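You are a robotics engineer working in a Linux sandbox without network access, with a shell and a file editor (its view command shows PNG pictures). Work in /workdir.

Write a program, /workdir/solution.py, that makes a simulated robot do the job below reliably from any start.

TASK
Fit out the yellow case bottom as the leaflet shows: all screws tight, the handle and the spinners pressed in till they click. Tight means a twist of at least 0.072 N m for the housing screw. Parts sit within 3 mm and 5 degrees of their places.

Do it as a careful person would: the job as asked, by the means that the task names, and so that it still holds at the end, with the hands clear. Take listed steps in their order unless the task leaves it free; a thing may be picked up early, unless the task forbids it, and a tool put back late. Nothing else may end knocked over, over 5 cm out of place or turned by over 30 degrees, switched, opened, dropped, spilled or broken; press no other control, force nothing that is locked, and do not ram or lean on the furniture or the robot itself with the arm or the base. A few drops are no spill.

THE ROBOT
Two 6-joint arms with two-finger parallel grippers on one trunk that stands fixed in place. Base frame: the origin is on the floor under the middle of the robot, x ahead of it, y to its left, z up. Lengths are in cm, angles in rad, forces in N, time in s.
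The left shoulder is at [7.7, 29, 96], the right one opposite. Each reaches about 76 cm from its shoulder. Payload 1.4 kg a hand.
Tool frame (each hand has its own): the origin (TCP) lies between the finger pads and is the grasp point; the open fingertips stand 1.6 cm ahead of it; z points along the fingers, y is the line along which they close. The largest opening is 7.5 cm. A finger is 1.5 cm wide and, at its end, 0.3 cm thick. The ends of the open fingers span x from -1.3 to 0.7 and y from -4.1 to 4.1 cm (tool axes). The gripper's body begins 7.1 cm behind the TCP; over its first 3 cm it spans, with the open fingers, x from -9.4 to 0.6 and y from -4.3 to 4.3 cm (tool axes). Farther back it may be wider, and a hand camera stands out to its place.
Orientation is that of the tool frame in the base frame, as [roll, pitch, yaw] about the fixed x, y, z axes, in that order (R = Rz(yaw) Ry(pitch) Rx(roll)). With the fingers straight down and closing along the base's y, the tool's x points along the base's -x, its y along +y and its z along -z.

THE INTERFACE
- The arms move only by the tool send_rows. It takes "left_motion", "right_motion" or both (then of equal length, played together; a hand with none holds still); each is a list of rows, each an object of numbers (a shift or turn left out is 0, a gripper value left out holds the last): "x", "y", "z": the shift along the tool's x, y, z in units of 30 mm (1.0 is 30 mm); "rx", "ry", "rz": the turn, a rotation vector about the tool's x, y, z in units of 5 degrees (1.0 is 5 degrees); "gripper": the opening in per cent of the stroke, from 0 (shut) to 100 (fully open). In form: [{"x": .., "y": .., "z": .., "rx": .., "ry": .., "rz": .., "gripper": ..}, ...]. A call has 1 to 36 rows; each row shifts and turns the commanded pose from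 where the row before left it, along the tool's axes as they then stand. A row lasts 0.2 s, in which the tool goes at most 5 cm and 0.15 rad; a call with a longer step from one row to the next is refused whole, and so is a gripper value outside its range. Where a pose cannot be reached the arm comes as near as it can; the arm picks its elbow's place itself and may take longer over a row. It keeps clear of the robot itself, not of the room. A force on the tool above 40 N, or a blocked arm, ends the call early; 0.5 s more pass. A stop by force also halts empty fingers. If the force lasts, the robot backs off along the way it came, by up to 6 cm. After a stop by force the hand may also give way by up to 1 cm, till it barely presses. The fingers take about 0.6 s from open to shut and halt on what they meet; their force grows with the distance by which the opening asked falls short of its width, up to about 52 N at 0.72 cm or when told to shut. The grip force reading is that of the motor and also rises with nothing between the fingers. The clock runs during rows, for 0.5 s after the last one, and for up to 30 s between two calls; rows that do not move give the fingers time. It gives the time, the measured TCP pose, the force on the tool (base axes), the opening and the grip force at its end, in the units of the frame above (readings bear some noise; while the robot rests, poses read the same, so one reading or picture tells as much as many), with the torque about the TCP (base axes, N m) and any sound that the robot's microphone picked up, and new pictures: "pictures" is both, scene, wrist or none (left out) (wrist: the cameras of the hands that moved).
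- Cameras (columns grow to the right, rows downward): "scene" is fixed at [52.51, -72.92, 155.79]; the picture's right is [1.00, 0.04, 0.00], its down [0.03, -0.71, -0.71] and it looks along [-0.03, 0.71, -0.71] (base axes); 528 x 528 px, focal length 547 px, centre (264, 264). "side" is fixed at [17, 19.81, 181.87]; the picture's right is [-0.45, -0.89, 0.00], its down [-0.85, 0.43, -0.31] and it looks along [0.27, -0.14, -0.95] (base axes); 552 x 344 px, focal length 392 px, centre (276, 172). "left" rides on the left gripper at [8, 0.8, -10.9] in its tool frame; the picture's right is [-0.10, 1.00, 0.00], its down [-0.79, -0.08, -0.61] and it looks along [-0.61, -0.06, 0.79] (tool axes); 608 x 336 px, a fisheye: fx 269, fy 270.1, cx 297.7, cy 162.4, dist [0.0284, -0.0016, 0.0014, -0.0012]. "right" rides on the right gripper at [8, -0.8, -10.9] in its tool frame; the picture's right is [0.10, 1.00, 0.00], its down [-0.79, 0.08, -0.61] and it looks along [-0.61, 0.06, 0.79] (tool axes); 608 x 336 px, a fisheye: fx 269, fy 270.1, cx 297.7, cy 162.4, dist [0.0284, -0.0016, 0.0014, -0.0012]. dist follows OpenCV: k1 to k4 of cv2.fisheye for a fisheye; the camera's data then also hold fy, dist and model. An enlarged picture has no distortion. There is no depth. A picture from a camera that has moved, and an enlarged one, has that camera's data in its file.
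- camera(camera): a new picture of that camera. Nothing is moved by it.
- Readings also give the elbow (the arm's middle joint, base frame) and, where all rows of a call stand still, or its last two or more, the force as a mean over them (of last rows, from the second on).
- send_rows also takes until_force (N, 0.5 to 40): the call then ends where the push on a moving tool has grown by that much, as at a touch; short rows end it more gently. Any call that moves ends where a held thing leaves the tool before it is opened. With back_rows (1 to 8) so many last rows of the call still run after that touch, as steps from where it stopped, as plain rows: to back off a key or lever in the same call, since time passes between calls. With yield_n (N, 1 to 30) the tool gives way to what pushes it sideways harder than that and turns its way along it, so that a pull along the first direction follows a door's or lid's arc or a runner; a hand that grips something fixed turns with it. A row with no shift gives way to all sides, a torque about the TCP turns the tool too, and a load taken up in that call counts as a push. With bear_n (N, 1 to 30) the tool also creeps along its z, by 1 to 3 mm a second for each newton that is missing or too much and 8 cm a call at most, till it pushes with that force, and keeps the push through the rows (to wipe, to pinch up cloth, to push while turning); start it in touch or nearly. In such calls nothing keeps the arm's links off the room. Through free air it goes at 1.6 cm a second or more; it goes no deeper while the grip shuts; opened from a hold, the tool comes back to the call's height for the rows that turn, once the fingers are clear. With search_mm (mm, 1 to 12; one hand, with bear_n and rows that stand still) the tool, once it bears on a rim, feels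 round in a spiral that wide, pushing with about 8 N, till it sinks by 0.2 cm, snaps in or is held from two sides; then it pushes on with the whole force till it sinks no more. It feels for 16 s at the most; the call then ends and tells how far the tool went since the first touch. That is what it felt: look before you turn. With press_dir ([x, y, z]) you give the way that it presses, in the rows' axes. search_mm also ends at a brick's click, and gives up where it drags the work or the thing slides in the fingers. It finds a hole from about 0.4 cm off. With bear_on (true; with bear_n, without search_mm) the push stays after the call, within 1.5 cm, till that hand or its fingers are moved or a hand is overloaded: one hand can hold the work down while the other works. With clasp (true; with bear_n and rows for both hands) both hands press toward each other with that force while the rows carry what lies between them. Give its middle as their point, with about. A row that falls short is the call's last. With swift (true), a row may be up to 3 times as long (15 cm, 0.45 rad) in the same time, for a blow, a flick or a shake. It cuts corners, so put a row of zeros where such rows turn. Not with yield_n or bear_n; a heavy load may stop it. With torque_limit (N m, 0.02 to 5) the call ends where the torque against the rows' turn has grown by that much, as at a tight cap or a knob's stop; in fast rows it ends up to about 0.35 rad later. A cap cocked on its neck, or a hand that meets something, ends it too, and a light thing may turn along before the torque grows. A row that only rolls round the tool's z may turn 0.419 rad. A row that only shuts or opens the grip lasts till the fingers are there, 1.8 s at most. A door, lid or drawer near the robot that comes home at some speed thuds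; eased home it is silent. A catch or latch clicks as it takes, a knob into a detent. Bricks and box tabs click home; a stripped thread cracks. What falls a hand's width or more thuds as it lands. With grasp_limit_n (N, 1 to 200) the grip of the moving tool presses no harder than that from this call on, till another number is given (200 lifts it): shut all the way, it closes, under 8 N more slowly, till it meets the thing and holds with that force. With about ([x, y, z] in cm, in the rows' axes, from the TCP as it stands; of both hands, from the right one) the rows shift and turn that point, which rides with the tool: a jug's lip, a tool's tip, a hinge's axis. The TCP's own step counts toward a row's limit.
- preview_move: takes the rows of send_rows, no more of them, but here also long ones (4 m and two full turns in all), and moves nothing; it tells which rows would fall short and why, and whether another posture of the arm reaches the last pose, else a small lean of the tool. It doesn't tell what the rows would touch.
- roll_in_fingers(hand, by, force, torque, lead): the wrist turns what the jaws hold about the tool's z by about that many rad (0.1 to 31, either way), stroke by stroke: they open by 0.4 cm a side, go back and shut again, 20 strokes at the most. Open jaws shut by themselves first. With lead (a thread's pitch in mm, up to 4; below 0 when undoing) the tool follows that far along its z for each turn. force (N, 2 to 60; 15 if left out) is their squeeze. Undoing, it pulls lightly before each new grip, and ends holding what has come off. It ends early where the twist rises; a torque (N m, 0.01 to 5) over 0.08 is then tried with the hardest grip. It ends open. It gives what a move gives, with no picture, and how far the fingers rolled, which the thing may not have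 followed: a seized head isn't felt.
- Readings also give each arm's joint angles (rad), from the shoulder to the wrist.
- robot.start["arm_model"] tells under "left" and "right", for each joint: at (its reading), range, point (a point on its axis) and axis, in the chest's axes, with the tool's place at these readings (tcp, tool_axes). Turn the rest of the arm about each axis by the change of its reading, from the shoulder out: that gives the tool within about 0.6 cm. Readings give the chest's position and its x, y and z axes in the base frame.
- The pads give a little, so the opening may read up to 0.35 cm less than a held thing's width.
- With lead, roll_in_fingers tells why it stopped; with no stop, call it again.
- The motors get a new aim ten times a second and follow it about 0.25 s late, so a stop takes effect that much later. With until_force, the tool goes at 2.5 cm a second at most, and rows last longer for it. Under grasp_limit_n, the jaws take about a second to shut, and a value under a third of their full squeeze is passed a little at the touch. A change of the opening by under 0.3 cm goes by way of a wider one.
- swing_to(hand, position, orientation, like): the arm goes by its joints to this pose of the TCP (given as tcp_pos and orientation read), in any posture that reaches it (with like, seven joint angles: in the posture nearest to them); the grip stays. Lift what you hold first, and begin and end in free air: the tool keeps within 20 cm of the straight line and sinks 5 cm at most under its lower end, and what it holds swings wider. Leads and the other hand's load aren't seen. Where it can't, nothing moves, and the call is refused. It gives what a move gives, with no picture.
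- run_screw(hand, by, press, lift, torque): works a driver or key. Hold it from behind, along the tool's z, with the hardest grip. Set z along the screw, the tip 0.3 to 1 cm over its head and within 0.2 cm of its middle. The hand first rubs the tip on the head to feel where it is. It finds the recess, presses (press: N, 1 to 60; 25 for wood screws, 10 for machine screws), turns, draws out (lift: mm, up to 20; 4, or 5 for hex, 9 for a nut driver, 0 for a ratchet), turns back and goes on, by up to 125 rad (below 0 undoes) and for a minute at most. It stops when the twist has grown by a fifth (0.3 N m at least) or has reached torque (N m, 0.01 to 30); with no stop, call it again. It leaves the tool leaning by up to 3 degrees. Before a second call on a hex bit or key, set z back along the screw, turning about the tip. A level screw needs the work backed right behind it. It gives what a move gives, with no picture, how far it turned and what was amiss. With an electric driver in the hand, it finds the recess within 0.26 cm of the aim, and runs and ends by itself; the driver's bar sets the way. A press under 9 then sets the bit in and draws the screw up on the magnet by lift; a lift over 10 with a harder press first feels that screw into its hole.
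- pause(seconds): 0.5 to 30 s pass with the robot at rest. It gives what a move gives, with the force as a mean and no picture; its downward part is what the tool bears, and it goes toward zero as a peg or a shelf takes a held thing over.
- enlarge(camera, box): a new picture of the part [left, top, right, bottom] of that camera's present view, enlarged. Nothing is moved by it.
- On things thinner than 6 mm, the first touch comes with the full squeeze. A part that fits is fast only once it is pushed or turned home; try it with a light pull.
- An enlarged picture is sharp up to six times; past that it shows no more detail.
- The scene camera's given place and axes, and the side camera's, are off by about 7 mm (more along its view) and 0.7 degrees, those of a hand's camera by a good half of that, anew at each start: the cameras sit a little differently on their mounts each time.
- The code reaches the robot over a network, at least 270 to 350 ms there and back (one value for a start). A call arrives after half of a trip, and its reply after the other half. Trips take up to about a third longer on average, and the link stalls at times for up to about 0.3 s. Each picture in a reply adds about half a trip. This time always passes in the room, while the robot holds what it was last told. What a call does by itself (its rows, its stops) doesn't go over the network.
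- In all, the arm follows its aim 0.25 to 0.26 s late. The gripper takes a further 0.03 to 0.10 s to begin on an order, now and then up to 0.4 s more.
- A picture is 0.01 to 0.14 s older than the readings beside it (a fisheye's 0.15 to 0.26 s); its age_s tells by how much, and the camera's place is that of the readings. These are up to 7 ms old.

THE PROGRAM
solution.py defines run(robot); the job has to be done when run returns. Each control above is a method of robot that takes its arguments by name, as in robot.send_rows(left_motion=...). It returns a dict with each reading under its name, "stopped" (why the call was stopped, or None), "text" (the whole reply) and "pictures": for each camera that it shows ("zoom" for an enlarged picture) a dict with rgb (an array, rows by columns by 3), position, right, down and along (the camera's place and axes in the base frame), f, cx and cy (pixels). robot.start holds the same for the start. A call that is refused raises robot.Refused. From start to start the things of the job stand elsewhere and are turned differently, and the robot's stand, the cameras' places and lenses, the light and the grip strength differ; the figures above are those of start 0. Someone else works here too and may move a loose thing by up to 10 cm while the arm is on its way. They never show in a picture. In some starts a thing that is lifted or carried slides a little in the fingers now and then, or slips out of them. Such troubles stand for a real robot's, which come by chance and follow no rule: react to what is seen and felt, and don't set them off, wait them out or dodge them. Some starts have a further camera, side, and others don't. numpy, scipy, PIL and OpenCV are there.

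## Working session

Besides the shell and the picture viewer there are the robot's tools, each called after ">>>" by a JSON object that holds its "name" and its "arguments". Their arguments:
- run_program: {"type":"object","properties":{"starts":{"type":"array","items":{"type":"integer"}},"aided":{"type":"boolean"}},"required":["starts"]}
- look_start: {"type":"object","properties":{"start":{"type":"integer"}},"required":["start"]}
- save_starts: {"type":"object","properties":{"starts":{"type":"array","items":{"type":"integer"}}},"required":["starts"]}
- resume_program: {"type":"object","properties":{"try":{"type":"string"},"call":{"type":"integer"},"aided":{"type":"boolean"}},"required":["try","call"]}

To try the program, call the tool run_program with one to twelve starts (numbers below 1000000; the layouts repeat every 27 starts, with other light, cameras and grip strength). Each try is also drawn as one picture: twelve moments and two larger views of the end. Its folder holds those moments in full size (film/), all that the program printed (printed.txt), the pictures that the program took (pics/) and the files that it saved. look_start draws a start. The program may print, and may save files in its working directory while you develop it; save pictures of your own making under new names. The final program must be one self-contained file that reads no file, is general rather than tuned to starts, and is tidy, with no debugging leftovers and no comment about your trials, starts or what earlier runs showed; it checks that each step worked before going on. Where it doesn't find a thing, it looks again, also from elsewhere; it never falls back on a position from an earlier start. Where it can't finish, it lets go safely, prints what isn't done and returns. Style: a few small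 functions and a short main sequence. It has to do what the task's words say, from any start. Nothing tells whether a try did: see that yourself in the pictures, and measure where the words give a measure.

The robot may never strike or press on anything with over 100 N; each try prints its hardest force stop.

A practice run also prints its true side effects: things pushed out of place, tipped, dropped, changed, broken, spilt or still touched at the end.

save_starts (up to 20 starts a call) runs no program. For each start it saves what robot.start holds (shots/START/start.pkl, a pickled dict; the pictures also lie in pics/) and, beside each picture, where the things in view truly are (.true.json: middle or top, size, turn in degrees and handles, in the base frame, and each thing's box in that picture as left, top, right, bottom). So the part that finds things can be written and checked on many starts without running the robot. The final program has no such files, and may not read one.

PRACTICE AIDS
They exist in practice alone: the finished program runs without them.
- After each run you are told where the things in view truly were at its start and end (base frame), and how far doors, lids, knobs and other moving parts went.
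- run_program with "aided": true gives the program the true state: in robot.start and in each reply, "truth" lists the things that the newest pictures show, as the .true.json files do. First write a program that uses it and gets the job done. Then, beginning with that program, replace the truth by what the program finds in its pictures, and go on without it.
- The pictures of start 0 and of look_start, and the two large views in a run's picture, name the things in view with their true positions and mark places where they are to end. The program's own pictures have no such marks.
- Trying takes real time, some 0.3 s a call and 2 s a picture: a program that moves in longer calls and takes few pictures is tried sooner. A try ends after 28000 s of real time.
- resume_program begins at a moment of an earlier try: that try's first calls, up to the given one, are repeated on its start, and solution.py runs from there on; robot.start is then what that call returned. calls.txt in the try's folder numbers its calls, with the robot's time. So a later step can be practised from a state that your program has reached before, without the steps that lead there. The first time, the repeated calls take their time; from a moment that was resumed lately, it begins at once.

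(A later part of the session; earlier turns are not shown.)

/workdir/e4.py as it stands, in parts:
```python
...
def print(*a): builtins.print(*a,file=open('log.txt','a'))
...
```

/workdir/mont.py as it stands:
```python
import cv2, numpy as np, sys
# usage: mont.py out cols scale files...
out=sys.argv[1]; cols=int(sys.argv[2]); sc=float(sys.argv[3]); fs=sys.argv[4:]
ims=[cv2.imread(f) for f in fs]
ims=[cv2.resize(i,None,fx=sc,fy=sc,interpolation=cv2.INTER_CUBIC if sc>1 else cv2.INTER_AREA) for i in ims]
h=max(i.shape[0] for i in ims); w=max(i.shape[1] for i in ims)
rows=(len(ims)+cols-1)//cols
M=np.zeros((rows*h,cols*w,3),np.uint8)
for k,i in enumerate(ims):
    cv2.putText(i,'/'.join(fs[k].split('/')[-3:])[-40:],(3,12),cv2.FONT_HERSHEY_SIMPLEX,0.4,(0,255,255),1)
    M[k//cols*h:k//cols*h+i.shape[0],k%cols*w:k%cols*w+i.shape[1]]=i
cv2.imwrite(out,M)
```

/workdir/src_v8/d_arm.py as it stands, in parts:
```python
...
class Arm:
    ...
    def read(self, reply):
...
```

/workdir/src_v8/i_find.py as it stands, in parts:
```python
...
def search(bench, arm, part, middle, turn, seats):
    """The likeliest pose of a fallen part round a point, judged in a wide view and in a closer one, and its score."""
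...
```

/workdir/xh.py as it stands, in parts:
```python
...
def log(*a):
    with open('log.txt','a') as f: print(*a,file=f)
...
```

```bash
cd /workdir; python3 mont.py pics/m.png 2 1.3 runs/041_start25/pics/000_scene.png runs/041_start25/pics/000_side.png; sed -n 1205,1290p runs/040_start82/log.txt | cut -c1-260
```

```text
    held screw change [-0.    0.02  0.02  0.67  2.55  0.25] w 0.8
  SEATED screw over seat -0.19 seen -0.20 clicks 0
    lift [-0.06 -0.04 -0.11 -0.05  0.23  0.02] F [-0.9 -0.2  0.2] w 1.68
CHECKPOINT finish1103 call 1103 t 2567.0
tighten right tilt 23.99999999999999 [115.  -5.]
   fit323 CASE t=2575 m=0.71 d [ 0.59 -0.19  0.06 -0.21  0.3   0.28] sd [0.02 0.02 0.02] 0.1s
   fit324 HOUSING t=2575 m=0.49 d [ 0.02 -0.   -0.04 -0.03 -0.04 -0.17] sd [0.01 0.01 0.02] 0.7s
   fit325 SCREW t=2575 m=0.66 d [-0.06 -0.03 -0.12 -3.61 -2.09  0.01] sd [0.02 0.03 0.04] 0.1s
  screw gap 0.53 turned 0.00 hard 0.00 creep [ 0.71 -0.29  0.19  0.05]
    glide [-0.28 -0.08 -0.76 -0.35  0.78  0.03] q2 0.59 F [-1.1 -0.3 -1. ]
    glide [-0.01  0.   -0.31  0.04  0.05  0.04] q2 0.58 F [-0.8 -0.4  0.1]
    lower: left 0.79 -> 0.13 F [-0.7 -0.8  0.6]
    lower: left 0.13 -> 0.15 F [-4.3 -1.5  0.3]
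    lower: left 0.15 -> 0.18 F [ 0.  -0.1  0.5]
    lower: left 0.18 -> -0.08 F [-4.8 -1.5  0. ]
    turn t2595 [-1.13  0.34 -0.23  0.23  2.41  0.58] F [-2.1 -2.3  5.1] w 0.79 q2 1.30 38.6
   SHORT [('right hand out of reach, approached as far as the arm can', "row 1 (row 1: the arm can't take that pose from this posture; short by 0.0 cm and 0.087 rad)")] [0.49 0.84 1.3  0.59 1.73 0.5 ] [ 0.39  1.18  0.67  1.27  1.13 -1.67]
    back t2598 miss [ 0. -0.  0.] bias [0. 0. 0.] F [0.7 0.  0.1] q2 1.30 q6 0.50
    lift [-0.06 -0.07 -0.24 -0.23  0.41 -0.12] F [ 0.4 -1.2  0.5] w 1.39
   MOVED since reading 0.18 0.178
   fit326 CASE t=2608 m=0.81 d [ 0.    0.13 -0.03 -0.02  0.32 -0.33] sd [0.01 0.01 0.02] 0.2s
   fit327 HOUSING t=2608 m=0.61 d [-0.01 -0.02 -0.03 -0.02 -0.13 -0.04] sd [0.01 0.01 0.02] 0.3s
   fit328 SCREW t=2608 m=0.70 d [ 0.02  0.01 -0.03 -3.   -1.54 -0.02] sd [0.02 0.03 0.04] 0.1s
  screw gap 0.48 turned 0.33 hard 0.00 creep [ 0.62 -0.15  0.07 -0.15]
    glide [-0.19 -0.04 -0.05 -0.2   0.45 -0.03] q2 0.59 F [-3.3 -0.9 -0.7]
    glide [-0.07 -0.03 -0.31 -0.02  0.37  0.  ] q2 0.59 F [ 1.9 -0.7 -0.1]
    lower: left 0.79 -> -0.03 F [-1.4 -0.7  0.1]
    turn t2624 [-0.91  0.25 -0.12  0.17  2.01  0.7 ] F [-3.7 -2.   6. ] w 0.77 q2 1.30 38.4
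   SHORT [('right hand out of reach, approached as far as the arm can', "row 1 (row 1: the arm can't take that pose from this posture; short by 0.0 cm and 0.087 rad)")] [0.49 0.84 1.3  0.58 1.73 0.49] [ 0.39  1.18  0.68  1.26  1.12 -1.66]
    back t2626 miss [ 0. -0.  0.] bias [0. 0. 0.] F [ 0.  -0.5 -0.4] q2 1.31 q6 0.49
    lift [ 0.06 -0.05 -0.21 -0.05  0.11 -0.14] F [2.  0.1 0.2] w 1.37
   MOVED since reading 0.12 0.169
   fit329 CASE t=2637 m=0.80 d [ 0.1   0.03  0.04  0.08  0.14 -0.03] sd [0.01 0.01 0.02] 0.1s
   fit330 HOUSING t=2637 m=0.60 d [-0.01 -0.02 -0.04  0.   -0.16 -0.04] sd [0.01 0.01 0.02] 0.3s
   fit331 SCREW t=2637 m=0.75 d [ 0.01  0.01 -0.   -3.12 -1.54 -0.02] sd [0.02 0.03 0.04] 0.1s
  screw gap 0.45 turned 0.67 hard 0.00 creep [ 0.7  -0.13  0.1  -0.17]
    glide [ 0.22 -0.02  0.38  0.18 -0.58  0.1 ] q2 0.56 F [-3.  -1.2 -1. ]
    glide [ 0.03  0.04 -0.42 -0.07  0.22  0.08] q2 0.55 F [-2.  -1.5  0.2]
    glide [ 0.17  0.04 -0.16 -0.02 -0.16 -0.2 ] q2 0.55 F [ 2.4  1.1 -0.7]
    glide [-0.27 -0.17  0.03 -0.08  0.51  0.08] q2 0.59 F [-2.  -1.4  0.8]
    lower: left 1.13 -> 0.25 F [-3.2 -1.8 -0.3]
    lower: left 0.25 -> -0.04 F [4.  1.3 3.1]
    turn t2661 [-0.83  0.29 -0.2   0.04  1.88  0.5 ] F [ 0.  -0.4  6.9] w 0.8 q2 1.31 32.7
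   SHORT [('right hand out of reach, approached as far as the arm can', "row 1 (row 1: the arm can't take that pose from this posture; short by 0.0 cm and 0.087 rad)")] [0.48 0.83 1.31 0.57 1.73 0.49] [ 0.39  1.19  0.67  1.27  1.12 -1.66]
    back t2664 miss [ 0. -0.  0.] bias [0. 0. 0.] F [-0.4  0.   0.5] q2 1.31 q6 0.49
    lift [-0.07 -0.02 -0.28 -0.13  0.35 -0.02] F [ 1.8  0.2 -0.2] w 1.36
   MOVED since reading 0.15 0.171
   fit332 CASE t=2674 m=0.90 d [-0.09 -0.04  0.   -0.05  0.34 -0.03] sd [0.02 0.01 0.02] 0.2s
   fit333 HOUSING t=2674 m=0.60 d [-0.06 -0.02 -0.03  0.01  0.01  0.14] sd [0.02 0.01 0.02] 0.5s
   fit334 SCREW t=2674 m=0.69 d [ 0.07  0.04 -0.02 -2.94 -1.88 -0.07] sd [0.02 0.03 0.04] 0.1s
  screw gap 0.40 turned 1.00 hard 0.00 creep [ 0.57 -0.16  0.12 -0.03]
    glide [-0.4  -0.09 -0.83 -0.52  0.92 -0.04] q2 0.63 F [ 2.9  1.8 -0.1]
    glide [ 0.19 -0.02 -0.1  -0.07 -0.01 -0.01] q2 0.57 F [ 3.5  1.3 -0.5]
    glide [-0.16 -0.18 -0.14 -0.14  0.36  0.04] q2 0.62 F [-4.1 -1.5 -0.8]
    glide [ 0.14 -0.11  0.14  0.05 -0.12 -0.09] q2 0.59 F [-3.8 -2.3  0.5]
    lower: left 1.24 -> 0.64 F [-0.8 -0.4 -0.1]
    lower: left 0.64 -> -0.05 F [-1.2 -0.5  2.5]
    turn t2698 [-0.68  0.2  -0.19  0.1   1.77  0.61] F [-1.8 -1.6  6.3] w 0.79 q2 1.30 38.9
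   SHORT [('right hand out of reach, approached as far as the arm can', "row 1 (row 1: the arm can't take that pose from this posture; short by 0.0 cm and 0.07 rad)")] [0.49 0.84 1.3  0.57 1.73 0.5 ] [ 0.39  1.18  0.69  1.25  1.12 -1.66]
    back t2701 miss [ 0. -0.  0.] bias [0. 0. 0.] F [-0.2 -1.5 -0.3] q2 1.30 q6 0.49
    lift [ 0.04 -0.04 -0.21 -0.19  0.24 -0.09] F [ 1.8  0.9 -0.4] w 1.38
   fit335 CASE t=2711 m=0.83 d [ 0.07  0.06 -0.02 -0.05  0.31  0.15] sd [0.01 0.01 0.02] 0.2s
   fit336 HOUSING t=2711 m=0.60 d [ 0.03 -0.02 -0.04 -0.   -0.07 -0.01] sd [0.01 0.01 0.02] 0.8s
   fit337 SCREW t=2711 m=0.72 d [-0.    0.    0.03 -3.26 -1.45  0.01] sd [0.02 0.03 0.04] 0.1s
  screw gap 0.41 turned 1.33 hard 0.00 creep [ 0.77 -0.11  0.09 -0.02]
    glide [ 0.48  0.09  0.48  0.42 -1.28  0.05] q2 0.55 F [-5.8 -1.1  0.4]
    glide [ 0.52  0.2  -0.3   0.09 -0.92  0.11] q2 0.53 F [-1.6 -1.4 -0.3]
    glide [-0.4  -0.21 -0.11 -0.52  0.8  -0.2 ] q2 0.58 F [-4.  -2.1 -0.3]
    glide [ 0.65  0.27  0.05  0.6  -1.35  0.14] q2 0.53 F [ 1.1  0.1 -0.5]
    lower: left 1.15 -> 0.71 F [2.3 1.1 5.8]
    lower: left 0.71 -> 0.62 F [-0.5  0.5  3.6]
    turn t2735 [-0.91 -0.69 -0.79 -1.73  2.42  0.14] F [ 0.3 -1.4  4.2] w 0.0 q2 1.14 15.8
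    lift [-0.55 -0.42 -0.88 -1.11  1.51 -0.21] F [-0.1  0.6 -4.7] w 0.63
   MOVED since reading 0.14 0.164
   fit338 CASE t=2745 m=0.08 d [ 0.3  -0.23 -0.04  0.15  0.04  0.46] sd [0.04 0.05 0.05] 0.8s
   fit339 CASE t=2745 m=0.09 d [ 0.11 -0.26  0.04  0.01 -0.06  2.03] sd [0.04 0.04 0.04] 0.6s
TROUBLE the case isn't where it was
CHECKPOINT trouble1181 call 1181 t 2745.4
FIND case [58.83  0.93 74.  ]
FOUND upright [50.8  -0.72 74.01] -53.681357329428955
CHECKPOINT finish1210 call 1210 t 2831.0
tighten right tilt 29.99999999999999 [ 60. -60.]
   MOVED since reading 0.10 0.185
   fit340 CASE t=2851 m=0.32 d [-0.03 -0.02  0.58  0.91  0.08 -0.34] sd [0.02 0.01 0.01] 1.2s
   fit341 CASE t=2851 m=0.28 d [ 0.27  0.14  0.4   1.56 -0.28 -0.85] sd [0.03 0.02 0.01] 0.8s
TROUBLE the case isn't where it was
```

View /workdir/pics/m.png

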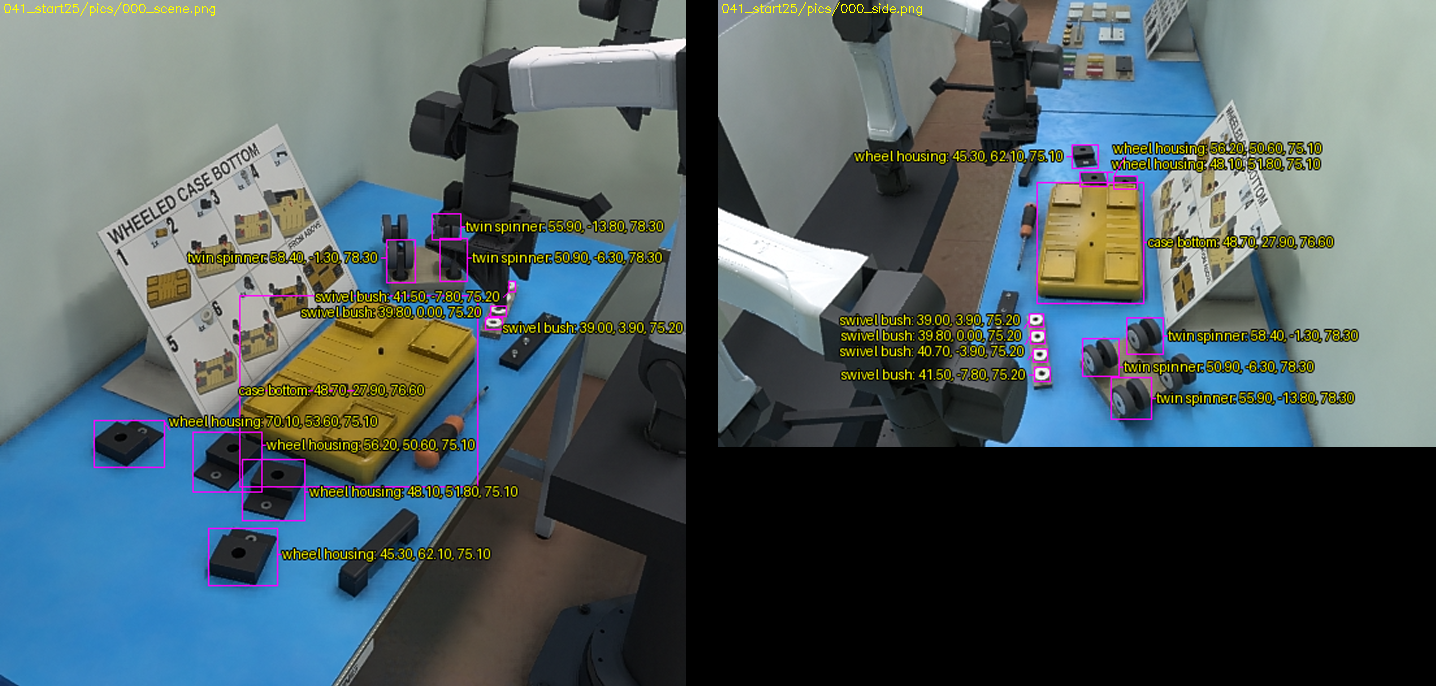

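>>> {"name": "save_starts", "arguments": {"starts": [17,18,19,20,21,22,23,24,25,26,52]}}

```text
shots/17: start.pkl, pics/000_scene.true.json, pics/000_right.true.json, pics/000_left.true.json, pics/000_side.true.json
shots/18: start.pkl, pics/000_scene.true.json, pics/000_right.true.json, pics/000_left.true.json, pics/000_side.true.json
shots/19: start.pkl, pics/000_scene.true.json, pics/000_right.true.json, pics/000_left.true.json, pics/000_side.true.json
shots/20: start.pkl, pics/000_scene.true.json, pics/000_right.true.json, pics/000_left.true.json, pics/000_side.true.json
shots/21: start.pkl, pics/000_scene.true.json, pics/000_right.true.json, pics/000_left.true.json, pics/000_side.true.json
shots/22: start.pkl, pics/000_scene.true.json, pics/000_right.true.json, pics/000_left.true.json, pics/000_side.true.json
shots/23: start.pkl, pics/000_scene.true.json, pics/000_right.true.json, pics/000_left.true.json, pics/000_side.true.json
shots/24: start.pkl, pics/000_scene.true.json, pics/000_right.true.json, pics/000_left.true.json, pics/000_side.true.json
shots/25: start.pkl, pics/000_scene.true.json, pics/000_right.true.json, pics/000_left.true.json, pics/000_side.true.json
shots/26: start.pkl, pics/000_scene.true.json, pics/000_right.true.json, pics/000_left.true.json, pics/000_side.true.json
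shots/52: start.pkl, pics/000_scene.true.json, pics/000_right.true.json, pics/000_left.true.json, pics/000_side.true.json
```

```bash
cd /workdir; n=$(grep -n "the spinner rack isn't" runs/040_start21/log.txt | cut -d: -f1); sed -n "$((n-8)),$((n+50))p" runs/040_start21/log.txt | cut -c1-230
```

```text
CHECKPOINT spinner1793 call 1793 t 4169.8
   TEXT 4175.4 ['stops so far: 7, the hardest at 40 N']
   TEXT 4179.4 ['stops so far: 7, the hardest at 40 N']
   TEXT 4180.5 ['stops so far: 7, the hardest at 40 N']
   TEXT 4182.0 ['stops so far: 7, the hardest at 40 N']
   TEXT 4186.7 ['stops so far: 7, the hardest at 40 N']
   fit519 x t=4187 m=0.44 d [ 0.34 -0.01 -0.11 -0.45 -0.21  0.26] sd [0.02 0.02 0.02] 0.9s
   fit520 x t=4187 m=0.45 d [ 0.35 -0.01 -0.12 -0.42 -0.21  0.26] sd [0.02 0.02 0.02] 1.0s
TROUBLE the spinner rack isn't where it was
CHECKPOINT trouble1800 call 1800 t 4186.7
FIND spinner rack [ 57.28 -27.55  73.92]
   TEXT 4194.5 ['stops so far: 7, the hardest at 40 N']
FOUND upright [ 57.4  -27.78  74.01] -101.51994029698658
plan spinner [ 53.89 -22.47  76.26] -> [ 52.09 -11.18  81.83] bush  right Hold tilt 24 tool z [ 0.09  0.43 -0.9 ] [ 0.36 -0.18 -0.91] incline 0.00 cost 5.17
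CHECKPOINT spinner1804 call 1804 t 4194.5
   TEXT 4202.5 ['stops so far: 7, the hardest at 40 N']
   fit521 x t=4202 m=0.47 d [ 0.27  0.08  0.01 -0.38 -0.36  0.05] sd [0.02 0.02 0.02] 0.8s
   fit522 SPINNER t=4202 m=0.46 d [ 0.05 -0.01 -0.   -0.06 -0.47 -0.25] sd [0.02 0.03 0.03] 0.7s
   TEXT 4208.4 ['stops so far: 7, the hardest at 40 N']
    glide [-0.13 -0.06 -0.32 -0.26  0.4   0.02] q2 1.21 F [-1.3 -0.7 -0.6]
   fit523 x t=4208 m=0.51 d [-0.05 -0.04 -0.02 -0.11  0.12 -0.13] sd [0.01 0.02 0.02] 0.8s
   fit524 SPINNER t=4208 m=0.48 d [-0.08  0.02 -0.02 -0.08  0.61  0.51] sd [0.02 0.03 0.03] 0.5s
   TEXT 4214.4 ['stops so far: 7, the hardest at 40 N']
    glide [-0.09  0.1  -0.15  0.17 -0.    0.09] q2 1.21 F [0.6 0.6 1. ]
   TEXT 4217.5 ['stops so far: 7, the hardest at 40 N']
    glide [ 0.09  0.01  0.01  0.05  0.02 -0.01] q2 1.19 F [ 0.2 -0.4  0.2]
   TEXT 4220.6 ['stops so far: 7, the hardest at 40 N']
    glide [-0.21  0.07 -0.17  0.04  0.54  0.02] q2 1.20 F [-2.  -0.3 -0.3]
   TEXT 4223.6 ['stops so far: 7, the hardest at 40 N']
    glide [-0.04 -0.23 -0.17 -0.21  0.44 -0.04] q2 1.19 F [-0.1 -0.6 -0.7]
   TEXT 4225.1 ['stops so far: 7, the hardest at 40 N']
    lower: left 0.73 -> 0.33 F [-1.   0.6  0. ]
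   TEXT 4226.6 ['stops so far: 7, the hardest at 40 N']
    lower: left 0.33 -> 0.33 F [ 0.  -0.5  0.7]
   TEXT 4228.0 ['stops so far: 7, the hardest at 40 N']
    lower: left 0.33 -> -0.11 F [-1.6  0.1 -0.1]
   at part [-0.03 -0.25 -0.11 -0.3   1.44 -0.12]
   TEXT 4229.8 ['stops so far: 7, the hardest at 40 N']
   TEXT 4231.5 ['stops so far: 7, the hardest at 40 N']
   closed 4.15 [ 0.06 -0.23 -0.   -0.22  1.22 -0.11] 52.6
   TEXT 4234.1 ['stops so far: 7, the hardest at 40 N']
    lift [ 0.06  0.14 -0.24 -0.09  0.12  0.17] F [-1.6 -0.7 -1.9] w 4.15
   MOVED since reading 0.14 0.209
   fit525 SPINNER t=4234 m=0.56 d [ 0.01 -0.13  0.15  2.46  1.41  0.09] sd [0.02 0.02 0.01] 0.8s
    held spinner change [ 0.01 -0.13  0.15  2.45  1.4   0.09] w 4.15
   TEXT 4242.9 ['stops so far: 7, the hardest at 40 N']
   fit526 CASE t=4243 m=0.83 d [-0.19  0.08  0.13  0.13  0.1   0.24] sd [0.02 0.02 0.04] 0.1s
   fit527 HOUSING t=4243 m=0.81 d [-0.01 -0.06 -0.05  0.   -0.08 -0.08] sd [0.02 0.01 0.02] 0.1s
   fit528 BUSH t=4243 m=0.05 d [-0.05 -0.   -0.    0.    0.   -0.  ] sd [0.05 0.05 0.04] 0.6s
   fit529 SPINNER t=4243 m=0.62 d [-0.01  0.06 -0.03  0.03  0.01  0.02] sd [0.02 0.02 0.02] 0.1s
    held spinner change [-0.01  0.06 -0.03  0.03  0.01  0.02] w 4.15
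   TEXT 4247.9 ['stops so far: 7, the hardest at 40 N']
    glide [ 0.07 -0.03 -0.16 -0.1   0.15 -0.05] q2 1.04 F [-1.1 -0.2 -1.4]
   fit530 CASE t=4248 m=0.83 d [-0.01 -0.02 -0.07  0.04  0.03 -0.03] sd [0.02 0.01 0.03] 0.1s
   fit531 HOUSING t=4248 m=0.79 d [-0.01 -0.06 -0.04 -0.05 -0.12 -0.09] sd [0.02 0.01 0.02] 0.1s
   fit532 BUSH t=4248 m=0.06 d [-0.08  0.02 -0.01  0.01  0.01 -0.  ] sd [0.05 0.05 0.04] 0.4s
   fit533 SPINNER t=4248 m=0.58 d [-0.    0.01  0.02  0.14 -0.01  0.04] sd [0.02 0.02 0.01] 0.6s
    held spinner change [-0.    0.01  0.02  0.14 -0.01  0.04] w 4.15
   TEXT 4253.0 ['stops so far: 7, the hardest at 40 N']
```

```bash
cd /workdir; cat > t65.py <<'EOF'
import re,glob,sys
for f in sorted(glob.glob(f'runs/{sys.argv[1]}_*/log.txt')):
    L=open(f).read().split('\n'); cur=None; t=0
    for l in L:
        m=re.search(r'CHECKPOINT finish.* t ([\d.]+)',l)
        if m: t=float(m.group(1))
        if l.startswith('tighten'): cur=dict(h=re.sub(r'(\d+\.\d)\d+',r'\1',l[8:]),t=t,turn=0,off=0,short=0,looks=0,q=[],back=0,cr='')
        elif cur:
            if l.startswith('    turn'):
                cur['turn']+=1; w=float(re.search(r' w ([\d.-]+)',l).group(1)); cur['off']+=not .6<w<1.1
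            if 'STOPPED' in l: cur['off']+=1
            if 'SHORT' in l: cur['short']+=1
            if l.startswith('    back'): cur['q'].append(float(re.search(r'q2 ([\d.]+)',l).group(1)))
            if 'screw gap' in l: cur['looks']+=1; cur['cr']=l[12:]
            m=re.search(r'^INSTALLED screw t ([\d.]+)|CHECKPOINT trouble.* t ([\d.]+)',l)
            if m:
                q=sorted(cur['q']) or [0]
                print(f[14:-8],cur['h'].ljust(32),'%4.0fs'%(float(m.group(1) or m.group(2))-cur['t']),'n',cur['turn'],'off',cur['off'],'sh',cur['short'],'lk',cur['looks'],'q2 %.2f'%q[len(q)//2],cur['cr'],'TROUBLE'*bool(m.group(2))); cur=None
EOF
python3 t65.py 040; for s in 17 18 19 20 22 23 24 26 89; do echo $s $(grep -E "^INSTALLED" runs/040_start$s/log.txt | awk '{printf "%d ", $4}'); done
```

```text
17 left tilt 35.9 [ 25. -15.]        460s n 63 off 0 sh 0 lk 16 q2 0.63 -0.06 turned 6.78 hard 2.33 creep [ 0.32  0.16 -0.02 -0.25] 
17 left tilt 20.9 [  20. -100.]      361s n 32 off 0 sh 0 lk 17 q2 1.38 -0.13 turned 7.34 hard 3.34 creep [ 0.21  0.13 -0.05  0.05] 
17 left tilt 51.0 [-10. -65.]        593s n 40 off 9 sh 0 lk 20 q2 0.85 -0.06 turned 5.35 hard 0.15 creep [ 0.74 -0.88  0.49  0.35] TROUBLE
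17 left tilt 51.0 [-10. -60.]        214s n 4 off 8 sh 0 lk 8 q2 0.67 -0.08 turned 0.28 hard 0.28 creep [ 0.95 -0.84 -0.04  0.69] TROUBLE
17 right tilt 42.0 [  0. -15.]       406s n 50 off 4 sh 0 lk 10 q2 0.82 -0.06 turned 2.37 hard 2.37 creep [ 2.32  0.42 -0.35  3.29] 
17 right tilt 23.9 [100. -20.]       570s n 39 off 5 sh 0 lk 21 q2 0.71 -0.03 turned 7.84 hard 2.51 creep [ 0.61 -0.39  0.14  0.53] 
18 right tilt 45.0 [60.  0.]         424s n 45 off 0 sh 0 lk 18 q2 0.65 -0.07 turned 7.33 hard 2.33 creep [ 0.2   0.33 -0.08  0.57] 
18 left tilt 23.9 [ 25. -95.]        672s n 30 off 0 sh 18 lk 24 q2 1.13 -0.04 turned 7.51 hard 2.51 creep [-0.02 -0.19 -0.27 -0.58] 
18 right tilt 27.0 [ 60. -35.]        41s n 1 off 1 sh 0 lk 1 q2 0.00 0.38 turned 0.00 hard 0.00 creep [ 0.28  0.1   0.05 -0.15] TROUBLE
18 right tilt 27.0 [ 60. -35.]       659s n 52 off 4 sh 0 lk 28 q2 0.64 -0.03 turned 10.50 hard 4.34 creep [ 0.54 -0.77 -0.14 -0.39] 
18 right tilt 17.9 [105. -15.]       370s n 32 off 0 sh 0 lk 17 q2 1.34 -0.10 turned 8.01 hard 2.67 creep [ 0.18  0.08 -0.04  0.09] 
19 left tilt 39.0 [30. -5.]          535s n 73 off 0 sh 0 lk 17 q2 0.75 -0.05 turned 7.10 hard 2.72 creep [-0.3   0.65 -0.02  0.71] 
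19 left tilt 15.0 [  15. -105.]      406s n 33 off 0 sh 0 lk 17 q2 1.28 0.03 turned 8.34 hard 2.34 creep [ 0.41  0.34 -0.22 -1.74] 
19 right tilt 33.0 [ 20. -20.]       564s n 68 off 3 sh 0 lk 19 q2 1.02 -0.04 turned 7.97 hard 2.53 creep [ 0.28 -0.73  0.2  -0.83] 
19 right tilt 20.9 [110. -10.]       397s n 34 off 0 sh 0 lk 17 q2 1.19 0.03 turned 8.17 hard 2.34 creep [-0.22 -0.25 -0.22 -0.04] 
20 left tilt 39.0 [ 30. -10.]        519s n 68 off 0 sh 0 lk 17 q2 0.66 -0.05 turned 7.33 hard 2.33 creep [ 0.37 -0.44 -0.   -0.99] 
20 left tilt 20.9 [ 25. -95.]        375s n 31 off 0 sh 0 lk 16 q2 1.35 -0.08 turned 7.67 hard 2.34 creep [ 0.04  0.23  0.02 -0.6 ] 
20 left tilt 51.0 [-10. -60.]        687s n 37 off 14 sh 0 lk 21 q2 0.78 -0.08 turned 5.00 hard 0.97 creep [ 0.91 -1.24  0.4   0.58] TROUBLE
20 right tilt 39.0 [  5. -10.]       407s n 56 off 2 sh 0 lk 9 q2 0.77 -0.08 turned 2.54 hard 2.54 creep [ 1.14  0.64 -0.45  1.65] 
20 right tilt 23.9 [110. -10.]       374s n 31 off 0 sh 0 lk 16 q2 0.66 -0.02 turned 7.67 hard 2.34 creep [ 0.25  0.04 -0.12  0.41] 
21 left tilt 33.0 [ 25. -15.]        514s n 68 off 0 sh 0 lk 17 q2 0.70 -0.06 turned 7.33 hard 2.33 creep [-0.01  0.55 -0.03  1.11] 
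21 left tilt 17.9 [  15. -105.]      378s n 31 off 0 sh 0 lk 16 q2 1.39 0.05 turned 7.67 hard 2.34 creep [ 0.04  0.31 -0.24 -1.05] 
21 left tilt 51.0 [ -5. -60.]        610s n 35 off 11 sh 0 lk 18 q2 0.68 -0.06 turned 4.89 hard 0.61 creep [ 1.77 -0.81  0.45  2.87] TROUBLE
21 right tilt 42.0 [  5. -15.]       330s n 46 off 0 sh 0 lk 8 q2 0.98 -0.07 turned 2.33 hard 2.33 creep [ 1.01 -0.12 -0.54  0.24] 
21 right tilt 23.9 [115.  -5.]       934s n 33 off 4 sh 15 lk 28 q2 1.18 -0.01 turned 7.76 hard 2.42 creep [ 0.27  0.39  0.1  -0.1 ] 
22 left tilt 27.0 [ 15. -55.]        473s n 47 off 1 sh 0 lk 21 q2 0.71 -0.06 turned 8.34 hard 3.68 creep [ 0.13  0.63 -0.03  0.37] 
22 left tilt 17.9 [  20. -100.]      598s n 36 off 0 sh 11 lk 24 q2 1.43 -0.02 turned 7.84 hard 3.68 creep [ 0.23  0.59 -0.1  -1.16] 
22 right tilt 35.9 [ 15. -20.]       569s n 76 off 0 sh 0 lk 18 q2 1.03 -0.03 turned 7.39 hard 3.50 creep [ 0.65 -0.84 -0.12 -0.37] 
22 right tilt 20.9 [115.  -5.]       403s n 34 off 0 sh 0 lk 17 q2 1.02 0.00 turned 8.17 hard 2.34 creep [ 0.53 -0.4  -0.19  0.39] 
23 left tilt 33.0 [ 10. -20.]        598s n 91 off 0 sh 0 lk 18 q2 0.66 -0.06 turned 7.33 hard 2.33 creep [ 0.48 -0.42 -0.01 -0.75] 
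23 left tilt 20.9 [ 25. -95.]        359s n 31 off 0 sh 0 lk 16 q2 1.25 -0.05 turned 7.18 hard 2.67 creep [ 0.2  -0.08  0.01 -0.3 ] 
23 right tilt 35.9 [ 10. -25.]       564s n 78 off 0 sh 0 lk 18 q2 1.03 -0.07 turned 7.58 hard 2.72 creep [ 0.79 -0.24 -0.04  0.76] 
23 right tilt 20.9 [110. -10.]       523s n 33 off 0 sh 8 lk 20 q2 1.05 -0.02 turned 8.51 hard 2.51 creep [-0.41 -0.37 -0.01 -0.02] 
24 left tilt 29.9 [ 20. -25.]        472s n 60 off 0 sh 0 lk 18 q2 0.68 -0.13 turned 7.50 hard 3.00 creep [-0.02  0.23  0.04  0.31] 
24 left tilt 17.9 [  20. -100.]      335s n 29 off 0 sh 0 lk 15 q2 1.40 -0.01 turned 7.01 hard 2.34 creep [-0.03  0.39  0.   -0.92] 
24 left tilt 51.0 [ -5. -65.]        428s n 41 off 1 sh 0 lk 17 q2 0.76 -0.05 turned 6.92 hard 2.42 creep [ 0.11 -0.62  0.38 -0.38] 
24 right tilt 20.9 [115.  -5.]       396s n 33 off 0 sh 0 lk 17 q2 0.90 -0.03 turned 8.34 hard 2.34 creep [ 0.49  0.11 -0.11  1.1 ] 
26 left tilt 33.0 [ 20. -25.]        452s n 54 off 2 sh 0 lk 17 q2 0.69 -0.06 turned 7.12 hard 2.63 creep [0.08 0.56 0.03 0.46] 
26 left tilt 20.9 [  20. -100.]      378s n 32 off 0 sh 0 lk 17 q2 1.44 -0.10 turned 7.34 hard 3.34 creep [ 0.22  0.13 -0.28 -0.73] 
26 right tilt 35.9 [  5. -25.]       609s n 91 off 0 sh 0 lk 18 q2 1.06 -0.05 turned 7.33 hard 2.33 creep [ 0.44 -0.3  -0.05  0.24] 
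26 right tilt 20.9 [120.   0.]       872s n 30 off 0 sh 29 lk 30 q2 1.39 0.01 turned 7.51 hard 2.51 creep [ 0.27 -0.26 -0.06  0.1 ] 
82 left tilt 42.0 [ 25. -10.]        579s n 77 off 1 sh 0 lk 18 q2 0.76 -0.05 turned 7.19 hard 2.33 creep [ 0.44  0.1  -0.07 -0.52] 
82 left tilt 17.9 [  15. -105.]      411s n 34 off 0 sh 0 lk 18 q2 1.23 -0.01 turned 8.01 hard 3.34 creep [-0.03  0.04 -0.22 -0.52] 
82 right tilt 42.0 [  5. -25.]       669s n 81 off 3 sh 0 lk 20 q2 1.11 -0.03 turned 7.42 hard 2.92 creep [ 1.92 -0.38  0.16  1.44] 
82 right tilt 23.9 [115.  -5.]       178s n 5 off 1 sh 4 lk 5 q2 1.31 0.41 turned 1.33 hard 0.00 creep [ 0.77 -0.11  0.09 -0.02] TROUBLE
82 right tilt 29.9 [ 60. -60.]        20s n 0 off 0 sh 0 lk 0 q2 0.00  TROUBLE
82 right tilt 27.0 [110. -10.]        13s n 0 off 0 sh 0 lk 0 q2 0.00  TROUBLE
82 right tilt 27.0 [110. -10.]        13s n 0 off 0 sh 0 lk 0 q2 0.00  TROUBLE
82 right tilt 29.9 [ 60. -60.]        13s n 0 off 0 sh 0 lk 0 q2 0.00  TROUBLE
89 left tilt 39.0 [ 15. -10.]        704s n 108 off 0 sh 0 lk 19 q2 0.78 -0.06 turned 7.36 hard 2.43 creep [-0.28  0.93 -0.03  1.52] 
89 left tilt 20.9 [ 25. -95.]        364s n 29 off 0 sh 0 lk 15 q2 1.24 -0.05 turned 7.01 hard 2.34 creep [ 0.05  0.31 -0.31 -1.4 ] 
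89 right tilt 42.0 [  5. -20.]       757s n 105 off 4 sh 0 lk 21 q2 0.96 -0.05 turned 7.47 hard 2.89 creep [3.02 0.41 0.13 3.68] 
89 right tilt 20.9 [100. -20.]       345s n 29 off 0 sh 0 lk 15 q2 0.65 -0.01 turned 7.01 hard 2.34 creep [ 0.44 -0.1  -0.11  0.07] 
17 168 234 355 517 1059 1489 2810 3449 3569 3658 3770 3886 3973 4119 4273 4347 4408
18 171 227 335 470 958 1691 2658 3094 3158 3249 3336 3423 3797 4090 4174 4241 4301
19 170 237 353 435 1390 1890 2557 3024 3107 3255 3381 3496 3587 3736 3897 3979 4039
20 172 242 422 492 1082 1543 2713 3163 3276 3368 3471 3570 3680 3830 3986 4057 4126
22 239 305 430 650 1186 1859 2524 2989 3056 3146 3236 3328 3414 3556 3712 3782 3851
23 158 224 333 405 1168 1599 2229 2826 2909 3056 3150 3227 3311 3459 3608 3686 3758
24 165 235 349 515 1058 1464 1964 2430 2503 2591 2692 2826 2917 3072 3239 3314 3377
26 176 238 347 500 1024 1472 2156 3091 3161 3243 3345 3435 3518 3675 3840 3910 3986
89 167 236 353 528 1341 1789 2618 3019 3132 3250 3361 3452 3543 3697 3845 3918 3991
```

```bash
cd /workdir; for s in 18 21 22 23 26; do echo == $s; grep -B1 SHORT runs/040_start$s/log.txt | sed 's/hand out of reach, approached as far as the arm can//' | cut -c1-260 | head -5; done; python3 -c "
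import pickle,numpy as np
s=pickle.load(open('shots/25/start.pkl','rb')); print(s['arm_model']['right']['range'])"; n=$(grep -n "fit533" runs/040_start21/log.txt | cut -d: -f1); sed -n "$n,\$p" runs/040_start21/log.txt | grep -v "stops so far: ., the hardest at 40 N'\]$" | head -42 | cut -c1-200; grep STOPPED runs/040_start21/log.txt | cut -c1-200
```

```text
== 18
    turn t1050 [ 0.36  0.05 -0.3  -0.28 -0.39  0.35] F [-3.2  0.2  5.1] w 0.79 q2 1.14 40.4
   SHORT [('left ', "row 1 (row 1: the arm can't take that pose from this posture; short by 0.0 cm and 0.087 rad)")] [ 0.56  0.92  1.14  0.78  1.22 -1.06] [0.68 0.95 1.12 0.8  1.94 1.07]
--
    turn t1087 [ 0.32  0.28 -0.32  0.24 -0.25  0.35] F [-2.8  0.3  3.7] w 0.75 q2 1.10 39.5
   SHORT [('left ', "row 1 (row 1: the arm can't take that pose from this posture; short by 0.0 cm and 0.087 rad)")] [ 0.56  0.94  1.1   0.82  1.22 -1.07] [0.68 0.94 1.12 0.79 1.94 1.07]
== 21
   TEXT 2668.6 ['stops so far: 6']
   SHORT [('right ', "row 1 (row 1: the arm can't take that pose from this posture; short by 0.0 cm and 0.087 rad)")] [0.49 0.91 1.18 0.68 1.76 0.54] [ 0.4   1.25  0.53  1.32  1.12 -1.61]
--
   TEXT 2741.6 ['stops so far: 6']
   SHORT [('right ', "row 1 (row 1: the arm can't take that pose from this posture; short by 0.0 cm and 0.087 rad)")] [0.49 0.89 1.21 0.65 1.75 0.54] [ 0.4   1.25  0.53  1.33  1.12 -1.61]
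== 22
    turn t1287 [-0.04  0.09 -0.26 -0.06  0.54  0.2 ] F [-1.7  0.4  4.4] w 0.76 q2 1.33 41.4
   SHORT [('left ', "row 1 (row 1: the arm can't take that pose from this posture; short by 0.0 cm and 0.052 rad)")] [ 0.42  0.81  1.33  0.86  1.27 -1.32] [0.47 0.78 1.44 0.68 1.8  0.79]
--
    turn t1321 [-0.02  0.04 -0.15  0.12  0.5   0.43] F [-1.5  0.1  3.9] w 0.79 q2 1.34 41.2
   SHORT [('left ', "row 1 (row 1: the arm can't take that pose from this posture; short by 0.0 cm and 0.052 rad)")] [ 0.42  0.81  1.33  0.87  1.28 -1.31] [0.46 0.78 1.43 0.68 1.8  0.79]
== 23
    turn t2593 [-0.24  0.03 -0.01 -0.08  0.24  0.79] F [1.5 0.1 8.3] w 0.76 q2 1.39 36.3
   SHORT [('right ', "row 1 (row 1: the arm can't take that pose from this posture; short by 0.0 cm and 0.07 rad)")] [ 0.4   0.8   1.39  0.61  1.38 -0.49] [ 0.37  0.99  1.07  1.07  1.17 -1.59]
--
    turn t2620 [-0.1   0.13 -0.03 -0.22 -0.04  0.71] F [2.  0.7 7. ] w 0.71 q2 1.38 42.3
   SHORT [('right ', "row 1 (row 1: the arm can't take that pose from this posture; short by 0.0 cm and 0.07 rad)")] [ 0.39  0.8   1.38  0.62  1.36 -0.5 ] [ 0.37  0.99  1.07  1.08  1.17 -1.59]
== 26
    turn t2242 [-0.77  0.51 -0.13  0.6   1.23  0.69] F [-2.5 -1.4  5. ] w 0.81 q2 1.41 22.0
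   SHORT [('right ', "row 1 (row 1: the arm can't take that pose from this posture; short by 0.0 cm and 0.087 rad)")] [0.56 0.77 1.41 0.58 1.7  0.51] [ 0.49  1.01  1.    1.11  1.18 -1.63]
--
    turn t2275 [-0.6   0.33 -0.11  0.26  1.06  0.42] F [-0.8 -1.   5.6] w 0.8 q2 1.39 25.7
   SHORT [('right ', "row 1 (row 1: the arm can't take that pose from this posture; short by 0.0 cm and 0.07 rad)")] [0.56 0.79 1.38 0.59 1.71 0.51] [ 0.49  1.01  1.02  1.1   1.18 -1.63]
[[-2.58309, 3.01942], [-1.53589, 2.05949], [0.0, 0.0], [0.03491, 3.05433], [-1.53589, 1.53589], [0.03491, 3.10669], [-2.05949, 2.05949]]
   fit533 SPINNER t=4248 m=0.58 d [-0.    0.01  0.02  0.14 -0.01  0.04] sd [0.02 0.02 0.01] 0.6s
    held spinner change [-0.    0.01  0.02  0.14 -0.01  0.04] w 4.15
    glide [ 0.02  0.06 -0.2   0.05  0.14 -0.08] q2 1.04 F [ 1.3  1.9 -0.3]
    glide [-0.07 -0.15 -0.36 -0.21  0.43 -0.  ] q2 1.05 F [ 0.2  0.  -0.9]
    glide [ 0.08  0.08  0.1   0.02 -0.23  0.1 ] q2 1.04 F [ 1.8  1.3 -0.7]
    glide [-0.01  0.05  0.06  0.14  0.09 -0.04] q2 1.04 F [-0.4 -1.3 -0.4]
    lower: left 1.51 -> 0.97 F [-0.1 -0.7  0. ]
    lower: left 0.97 -> 0.05 F [-2.1 -0.2 -1.9]
   entered? [-0.28 -0.07  0.98] depth 1.5
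   entered? [-0.28 -0.07  0.98] depth 1.5
    lower: left 0.63 -> 0.53 F [-1.9 -0.9 -0.5]
    lower: left 0.53 -> 0.25 F [-1.6 -0.6 -0.5]
    lower: left 0.25 -> 0.18 F [0.8 0.8 0.5]
    lower: left 0.18 -> -0.20 F [-2.1 -1.5 -0.4]
  STAGED spinner over target -0.20 clicks 0
    lift [ 0.22  0.09  0.43  0.38 -0.73  0.04] F [0.7 0.8 0.3] w 5.83
plan spinner [ 51.99 -11.14  81.7 ] -> [50.83 15.44 81.49] bush goal left Hold tilt 39 tool z [ 0.56 -0.29 -0.78] [ 0.03 -0.63 -0.78] incline 0.00 cost 2.73
CHECKPOINT spinner1838 call 1838 t 4275.5
   fit534 CASE t=4292 m=0.81 d [ 0.28 -0.37  0.2  -0.05 -0.16  0.61] sd [0.07 0.03 0.08] 0.1s
   fit535 HOUSING t=4292 m=0.85 d [-0.15  0.02  0.07 -0.31  0.14 -0.59] sd [0.04 0.03 0.05] 0.1s
   fit536 BUSH t=4292 m=0.20 d [ 0.08 -0.04  0.01  0.02  0.02 -0.  ] sd [0.07 0.08 0.06] 0.4s
   fit537 SPINNER t=4292 m=0.09 d [-0.22 -0.11 -0.05  1.69 -2.64 -0.62] sd [0.07 0.09 0.06] 0.8s
   fit538 CASE t=4292 m=0.66 d [ 0.29 -0.03  0.    0.04  0.65  0.06] sd [0.04 0.03 0.06] 0.3s
   fit539 HOUSING t=4292 m=0.64 d [-0.41 -0.02  0.06  0.01 -0.04 -1.16] sd [0.04 0.03 0.05] 0.2s
   fit540 BUSH t=4292 m=0.22 d [ 0.06 -0.03  0.    0.02  0.02  0.  ] sd [0.07 0.07 0.06] 0.4s
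   fit541 SPINNER t=4292 m=0.10 d [ 0.11 -0.    0.03 -0.34  1.07 -1.61] sd [0.06 0.06 0.06] 0.9s
TROUBLE the spinner isn't where it was
CHECKPOINT trouble1845 call 1845 t 4291.7
FIND spinner [ 52.36 -11.54  81.83]
   fit542 CASE t=4310 m=0.61 d [-0.88  0.21  0.02 -0.23  0.56 -0.49] sd [0.03 0.01 0.03] 0.2s
   fit543 x t=4310 m=0.76 d [-0.11  0.25 -0.12 -0.04 -0.07 -0.08] sd [0.22 0.02 0.23] 0.1s
   fit544 SPINNER t=4310 m=0.16 d [-0.36  0.29 -0.14  5.97 -6.16 -4.24] sd [0.44 0.33 0.19] 0.2s
   fit545 SPINNER t=4310 m=0.13 d [-0.05  0.05  0.03  7.96  2.93  1.41] sd [0.51 0.37 0.41] 0.2s
   fit546 SPINNER t=4310 m=0.15 d [-0.08 -0.01  0.03  3.51  2.46  0.02] sd [0.51 0.35 0.4 ] 0.3s
   fit547 SPINNER t=4310 m=0.14 d [-0.07  0.11  0.12 -8.61  1.16  3.48] sd [0.42 0.4  0.4 ] 0.2s
   fit548 SPINNER t=4310 m=0.14 d [-0.31  0.29 -0.15  8.35 -4.21 -0.8 ] sd [0.51 0.41 0.39] 0.2s
   fit549 SPINNER t=4310 m=0.31 d [ -0.54   0.71   0.03  -1.49 -14.72  -3.39] sd [0.46 0.37 0.21] 0.2s
   fit550 SPINNER t=4310 m=0.14 d [-0.46 -0.22 -0.49 13.48 -9.84  3.58] sd [0.44 0.32 0.19] 0.2s
   fit551 SPINNER t=4310 m=0.22 d [ 0.41 -0.42  0.17 -4.19  1.42  2.59] sd [0.42 0.31 0.18] 0.2s
   fit552 SPINNER t=4310 m=0.30 d [-0.07  0.26  0.38  4.02  1.83 11.37] sd [0.36 0.28 0.17] 0.2s
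   fit553 SPINNER t=4310 m=0.30 d [ 0.62 -0.39  0.27  4.68  1.35 12.84] sd [0.38 0.3  0.2 ] 0.3s
   fit554 SPINNER t=4310 m=0.23 d [ 0.54 -0.63  0.07 16.02  6.25 11.09] sd [0.45 0.49 0.27] 0.3s
   STOPPED 1837.3 stopped in row 15 (left hand): the arm was blocked (hand on something outside); the commanded pose is now the measured one
   STOPPED 1938.8 stopped in row 15 (left hand): the arm was blocked (hand on something outside); the commanded pose is now the measured one
   STOPPED 1969.4 stopped in row 15 (left hand): the arm was blocked; the commanded pose is now the measured one
   STOPPED 2011.6 stopped in row 15 (left hand): the arm was blocked; the commanded pose is now the measured one
   STOPPED 2077.4 stopped in row 16 (left hand): the arm was blocked; the commanded pose is now the measured one
   STOPPED 2105.7 stopped in row 2 (left hand): the held thing left the tool; the commanded pose is now the measured one
   STOPPED 2136.7 stopped in row 15 (left hand): the arm was blocked; the commanded pose is now the measured one
   STOPPED 2168.6 stopped in row 15 (left hand): the held thing left the tool; the commanded pose is now the measured one
   STOPPED 3467.4 stopped in row 3 (right hand): the force on the tool passed its limit at 40 N (the readings are from after the stop); the commanded pose is now the measured one
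```

```bash
cd /workdir; d=runs/040_start21; ls $d | grep -E "put1[78]|lost"; python3 mont.py pics/m.png 3 0.75 $d/fit532.jpg $(ls $d/put18[0-4]*spinner.jpg) $d/fit537.jpg $(ls $d/put17[4-7]*spinner.jpg | head -1) $d/fit541.jpg $(ls $d/lost18[4-6]*.jpg | head -1); n=$(grep -n "^plan spinner" $d/log.txt | head -1 | cut -d: -f1); sed -n "$n,\$p" $d/log.txt | grep -v "stops so far: ., the hardest at 40 N'\]$" | grep -v glide | sed -n 12,56p | cut -c1-160
```

```text
lost1802.jpg
lost1802.pkl
lost1851.jpg
lost1851.pkl
lost1856.jpg
lost1856.pkl
lost1862.jpg
lost1862.pkl
put1715_bush.jpg
put1715_bush.pkl
put172_housing.jpg
put172_housing.pkl
put1757_spinner.jpg
put1757_spinner.pkl
put1790_spinner.jpg
put1790_spinner.pkl
put1836_spinner.jpg
put1836_spinner.pkl
put1893_spinner.jpg
put1893_spinner.pkl
    lift [ 0.05 -0.02 -0.3  -0.06  0.01 -0.11] F [ 1.7  1.2 -0.3] w 4.12
   fit493 SPINNER t=4059 m=0.55 d [-0.04 -0.02  0.02  0.59  0.34  0.36] sd [0.01 0.03 0.02] 0.7s
    held spinner change [-0.04 -0.02  0.02  0.58  0.34  0.36] w 4.12
   fit494 CASE t=4071 m=0.71 d [ 0.1   0.27  0.15 -0.12 -0.32  0.34] sd [0.01 0.01 0.01] 0.2s
   fit495 HOUSING t=4071 m=0.85 d [-0.06 -0.02 -0.03 -0.03  0.09  0.2 ] sd [0.01 0.02 0.03] 0.1s
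   fit496 BUSH t=4071 m=0.84 d [ 0.05 -0.05  0.01  0.06 -0.02  0.01] sd [0.01 0.02 0.03] 0.1s
   fit497 SPINNER t=4071 m=0.59 d [ 0.02  0.05  0.01  0.54 -0.35 -0.27] sd [0.02 0.03 0.03] 0.6s
    held spinner change [ 0.02  0.05  0.01  0.54 -0.35 -0.27] w 4.12
   fit498 CASE t=4076 m=0.69 d [ 0.06 -0.21 -0.08 -0.02  0.06 -0.27] sd [0.01 0.01 0.01] 0.2s
   fit499 HOUSING t=4076 m=0.79 d [-0.05 -0.01 -0.03 -0.    0.06  0.14] sd [0.01 0.02 0.02] 0.1s
   fit500 BUSH t=4076 m=0.84 d [ 0.05 -0.05  0.01  0.05 -0.03  0.01] sd [0.01 0.02 0.03] 0.1s
   fit501 SPINNER t=4076 m=0.66 d [ 0.01 -0.01  0.01 -0.16  0.05 -0.03] sd [0.02 0.03 0.02] 0.1s
    held spinner change [ 0.01 -0.01  0.01 -0.16  0.05 -0.03] w 4.12
    lower: left 1.24 -> 0.42 F [-2.  -1.  -0.7]
    lower: left 0.42 -> 0.31 F [ 0.3 -0.7  0.3]
    lower: left 0.31 -> 0.26 F [0.2 0.7 0.7]
    lower: left 0.26 -> -0.21 F [-1.9 -1.  -0.6]
   entered? [-0.16 -0.11  0.76] depth 1.5
   entered? [-0.16 -0.11  0.76] depth 1.5
    lower: left 0.36 -> 0.28 F [ 0.1 -0.2 -0.9]
    lower: left 0.28 -> 0.01 F [ 1.5  0.5 -0.6]
  STAGED spinner over target 0.01 clicks 0
    lift [ 0.25 -0.05  0.14  0.18 -0.74 -0.16] F [-1.2 -0.8 -0.2] w 5.82
plan spinner [ 52.2  -11.43  81.76] -> [63.5  15.67 81.43] bush goal left Hold tilt 42 tool z [ 0.6  -0.31 -0.74] [ 0.67  0.02 -0.74] incline 0.00 cost 2.75
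CHECKPOINT spinner1759 call 1759 t 4096.1
   fit502 CASE t=4112 m=0.80 d [ 0.09 -0.04  0.16 -0.28 -0.16  0.19] sd [0.18 0.04 0.14] 0.1s
   fit503 HOUSING t=4112 m=0.00 d [0. 0. 0. 0. 0. 0.] sd [0.2  0.13 0.18] 0.1s
   fit504 BUSH t=4112 m=0.00 d [0. 0. 0. 0. 0. 0.] sd [0.23 0.18 0.18] 0.1s
   fit505 SPINNER t=4112 m=0.73 d [-0.18  0.07  0.08 -0.53  0.2  -0.46] sd [0.02 0.03 0.02] 0.2s
   fit506 CASE t=4117 m=0.70 d [-0.12  0.05  0.16 -0.2   0.16 -0.01] sd [0.03 0.02 0.04] 0.2s
   fit507 HOUSING t=4117 m=0.62 d [-0.04 -0.09 -0.01  0.14 -0.    0.3 ] sd [0.03 0.02 0.03] 0.1s
   fit508 BUSH t=4117 m=0.98 d [ 0.02  0.06  0.01  0.02  0.07 -0.  ] sd [0.04 0.03 0.05] 0.1s
   fit509 SPINNER t=4117 m=0.76 d [-0.04  0.02 -0.12 -0.37 -0.03 -0.68] sd [0.02 0.02 0.01] 0.1s
    lower: left 0.63 -> 0.56 F [ 0.3 -0.3  0.7]
    lower: left 0.56 -> 0.36 F [-0.4 -0.1  1.2]
    lower: left 0.36 -> 0.05 F [0.5 0.3 0.2]
   at part [ 0.01  0.04  0.05  0.23  0.43 -0.04]
   closed 4.88 [ 0.15 -0.01  0.15 -0.15  0.18 -0.06] 50.9
    lift [-0.18  0.08 -0.83  0.34  0.53 -0.13] F [ 3.6 -2.6 -0.5] w 4.88
   fit510 SPINNER t=4133 m=0.84 d [-0.08  0.02 -0.11 -0.15  0.14  0.17] sd [0.02 0.01 0.01] 0.2s
    held spinner change [-0.08  0.02 -0.11 -0.15  0.14  0.17] w 4.88
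   fit511 CASE t=4138 m=0.79 d [ 0.07  0.37  0.17  0.04 -0.07 -0.03] sd [0.05 0.02 0.04] 0.1s
   fit512 HOUSING t=4138 m=0.90 d [ 0.02  0.03 -0.04 -0.02  0.27  0.12] sd [0.02 0.01 0.02] 0.1s
   fit513 BUSH t=4138 m=0.72 d [-0.05  0.02  0.03  0.04 -0.26 -0.  ] sd [0.03 0.01 0.03] 0.1s
   fit514 SPINNER t=4138 m=0.85 d [ 0.02  0.01  0.02  0.02 -0.14  0.03] sd [0.01 0.01 0.01] 0.2s
```

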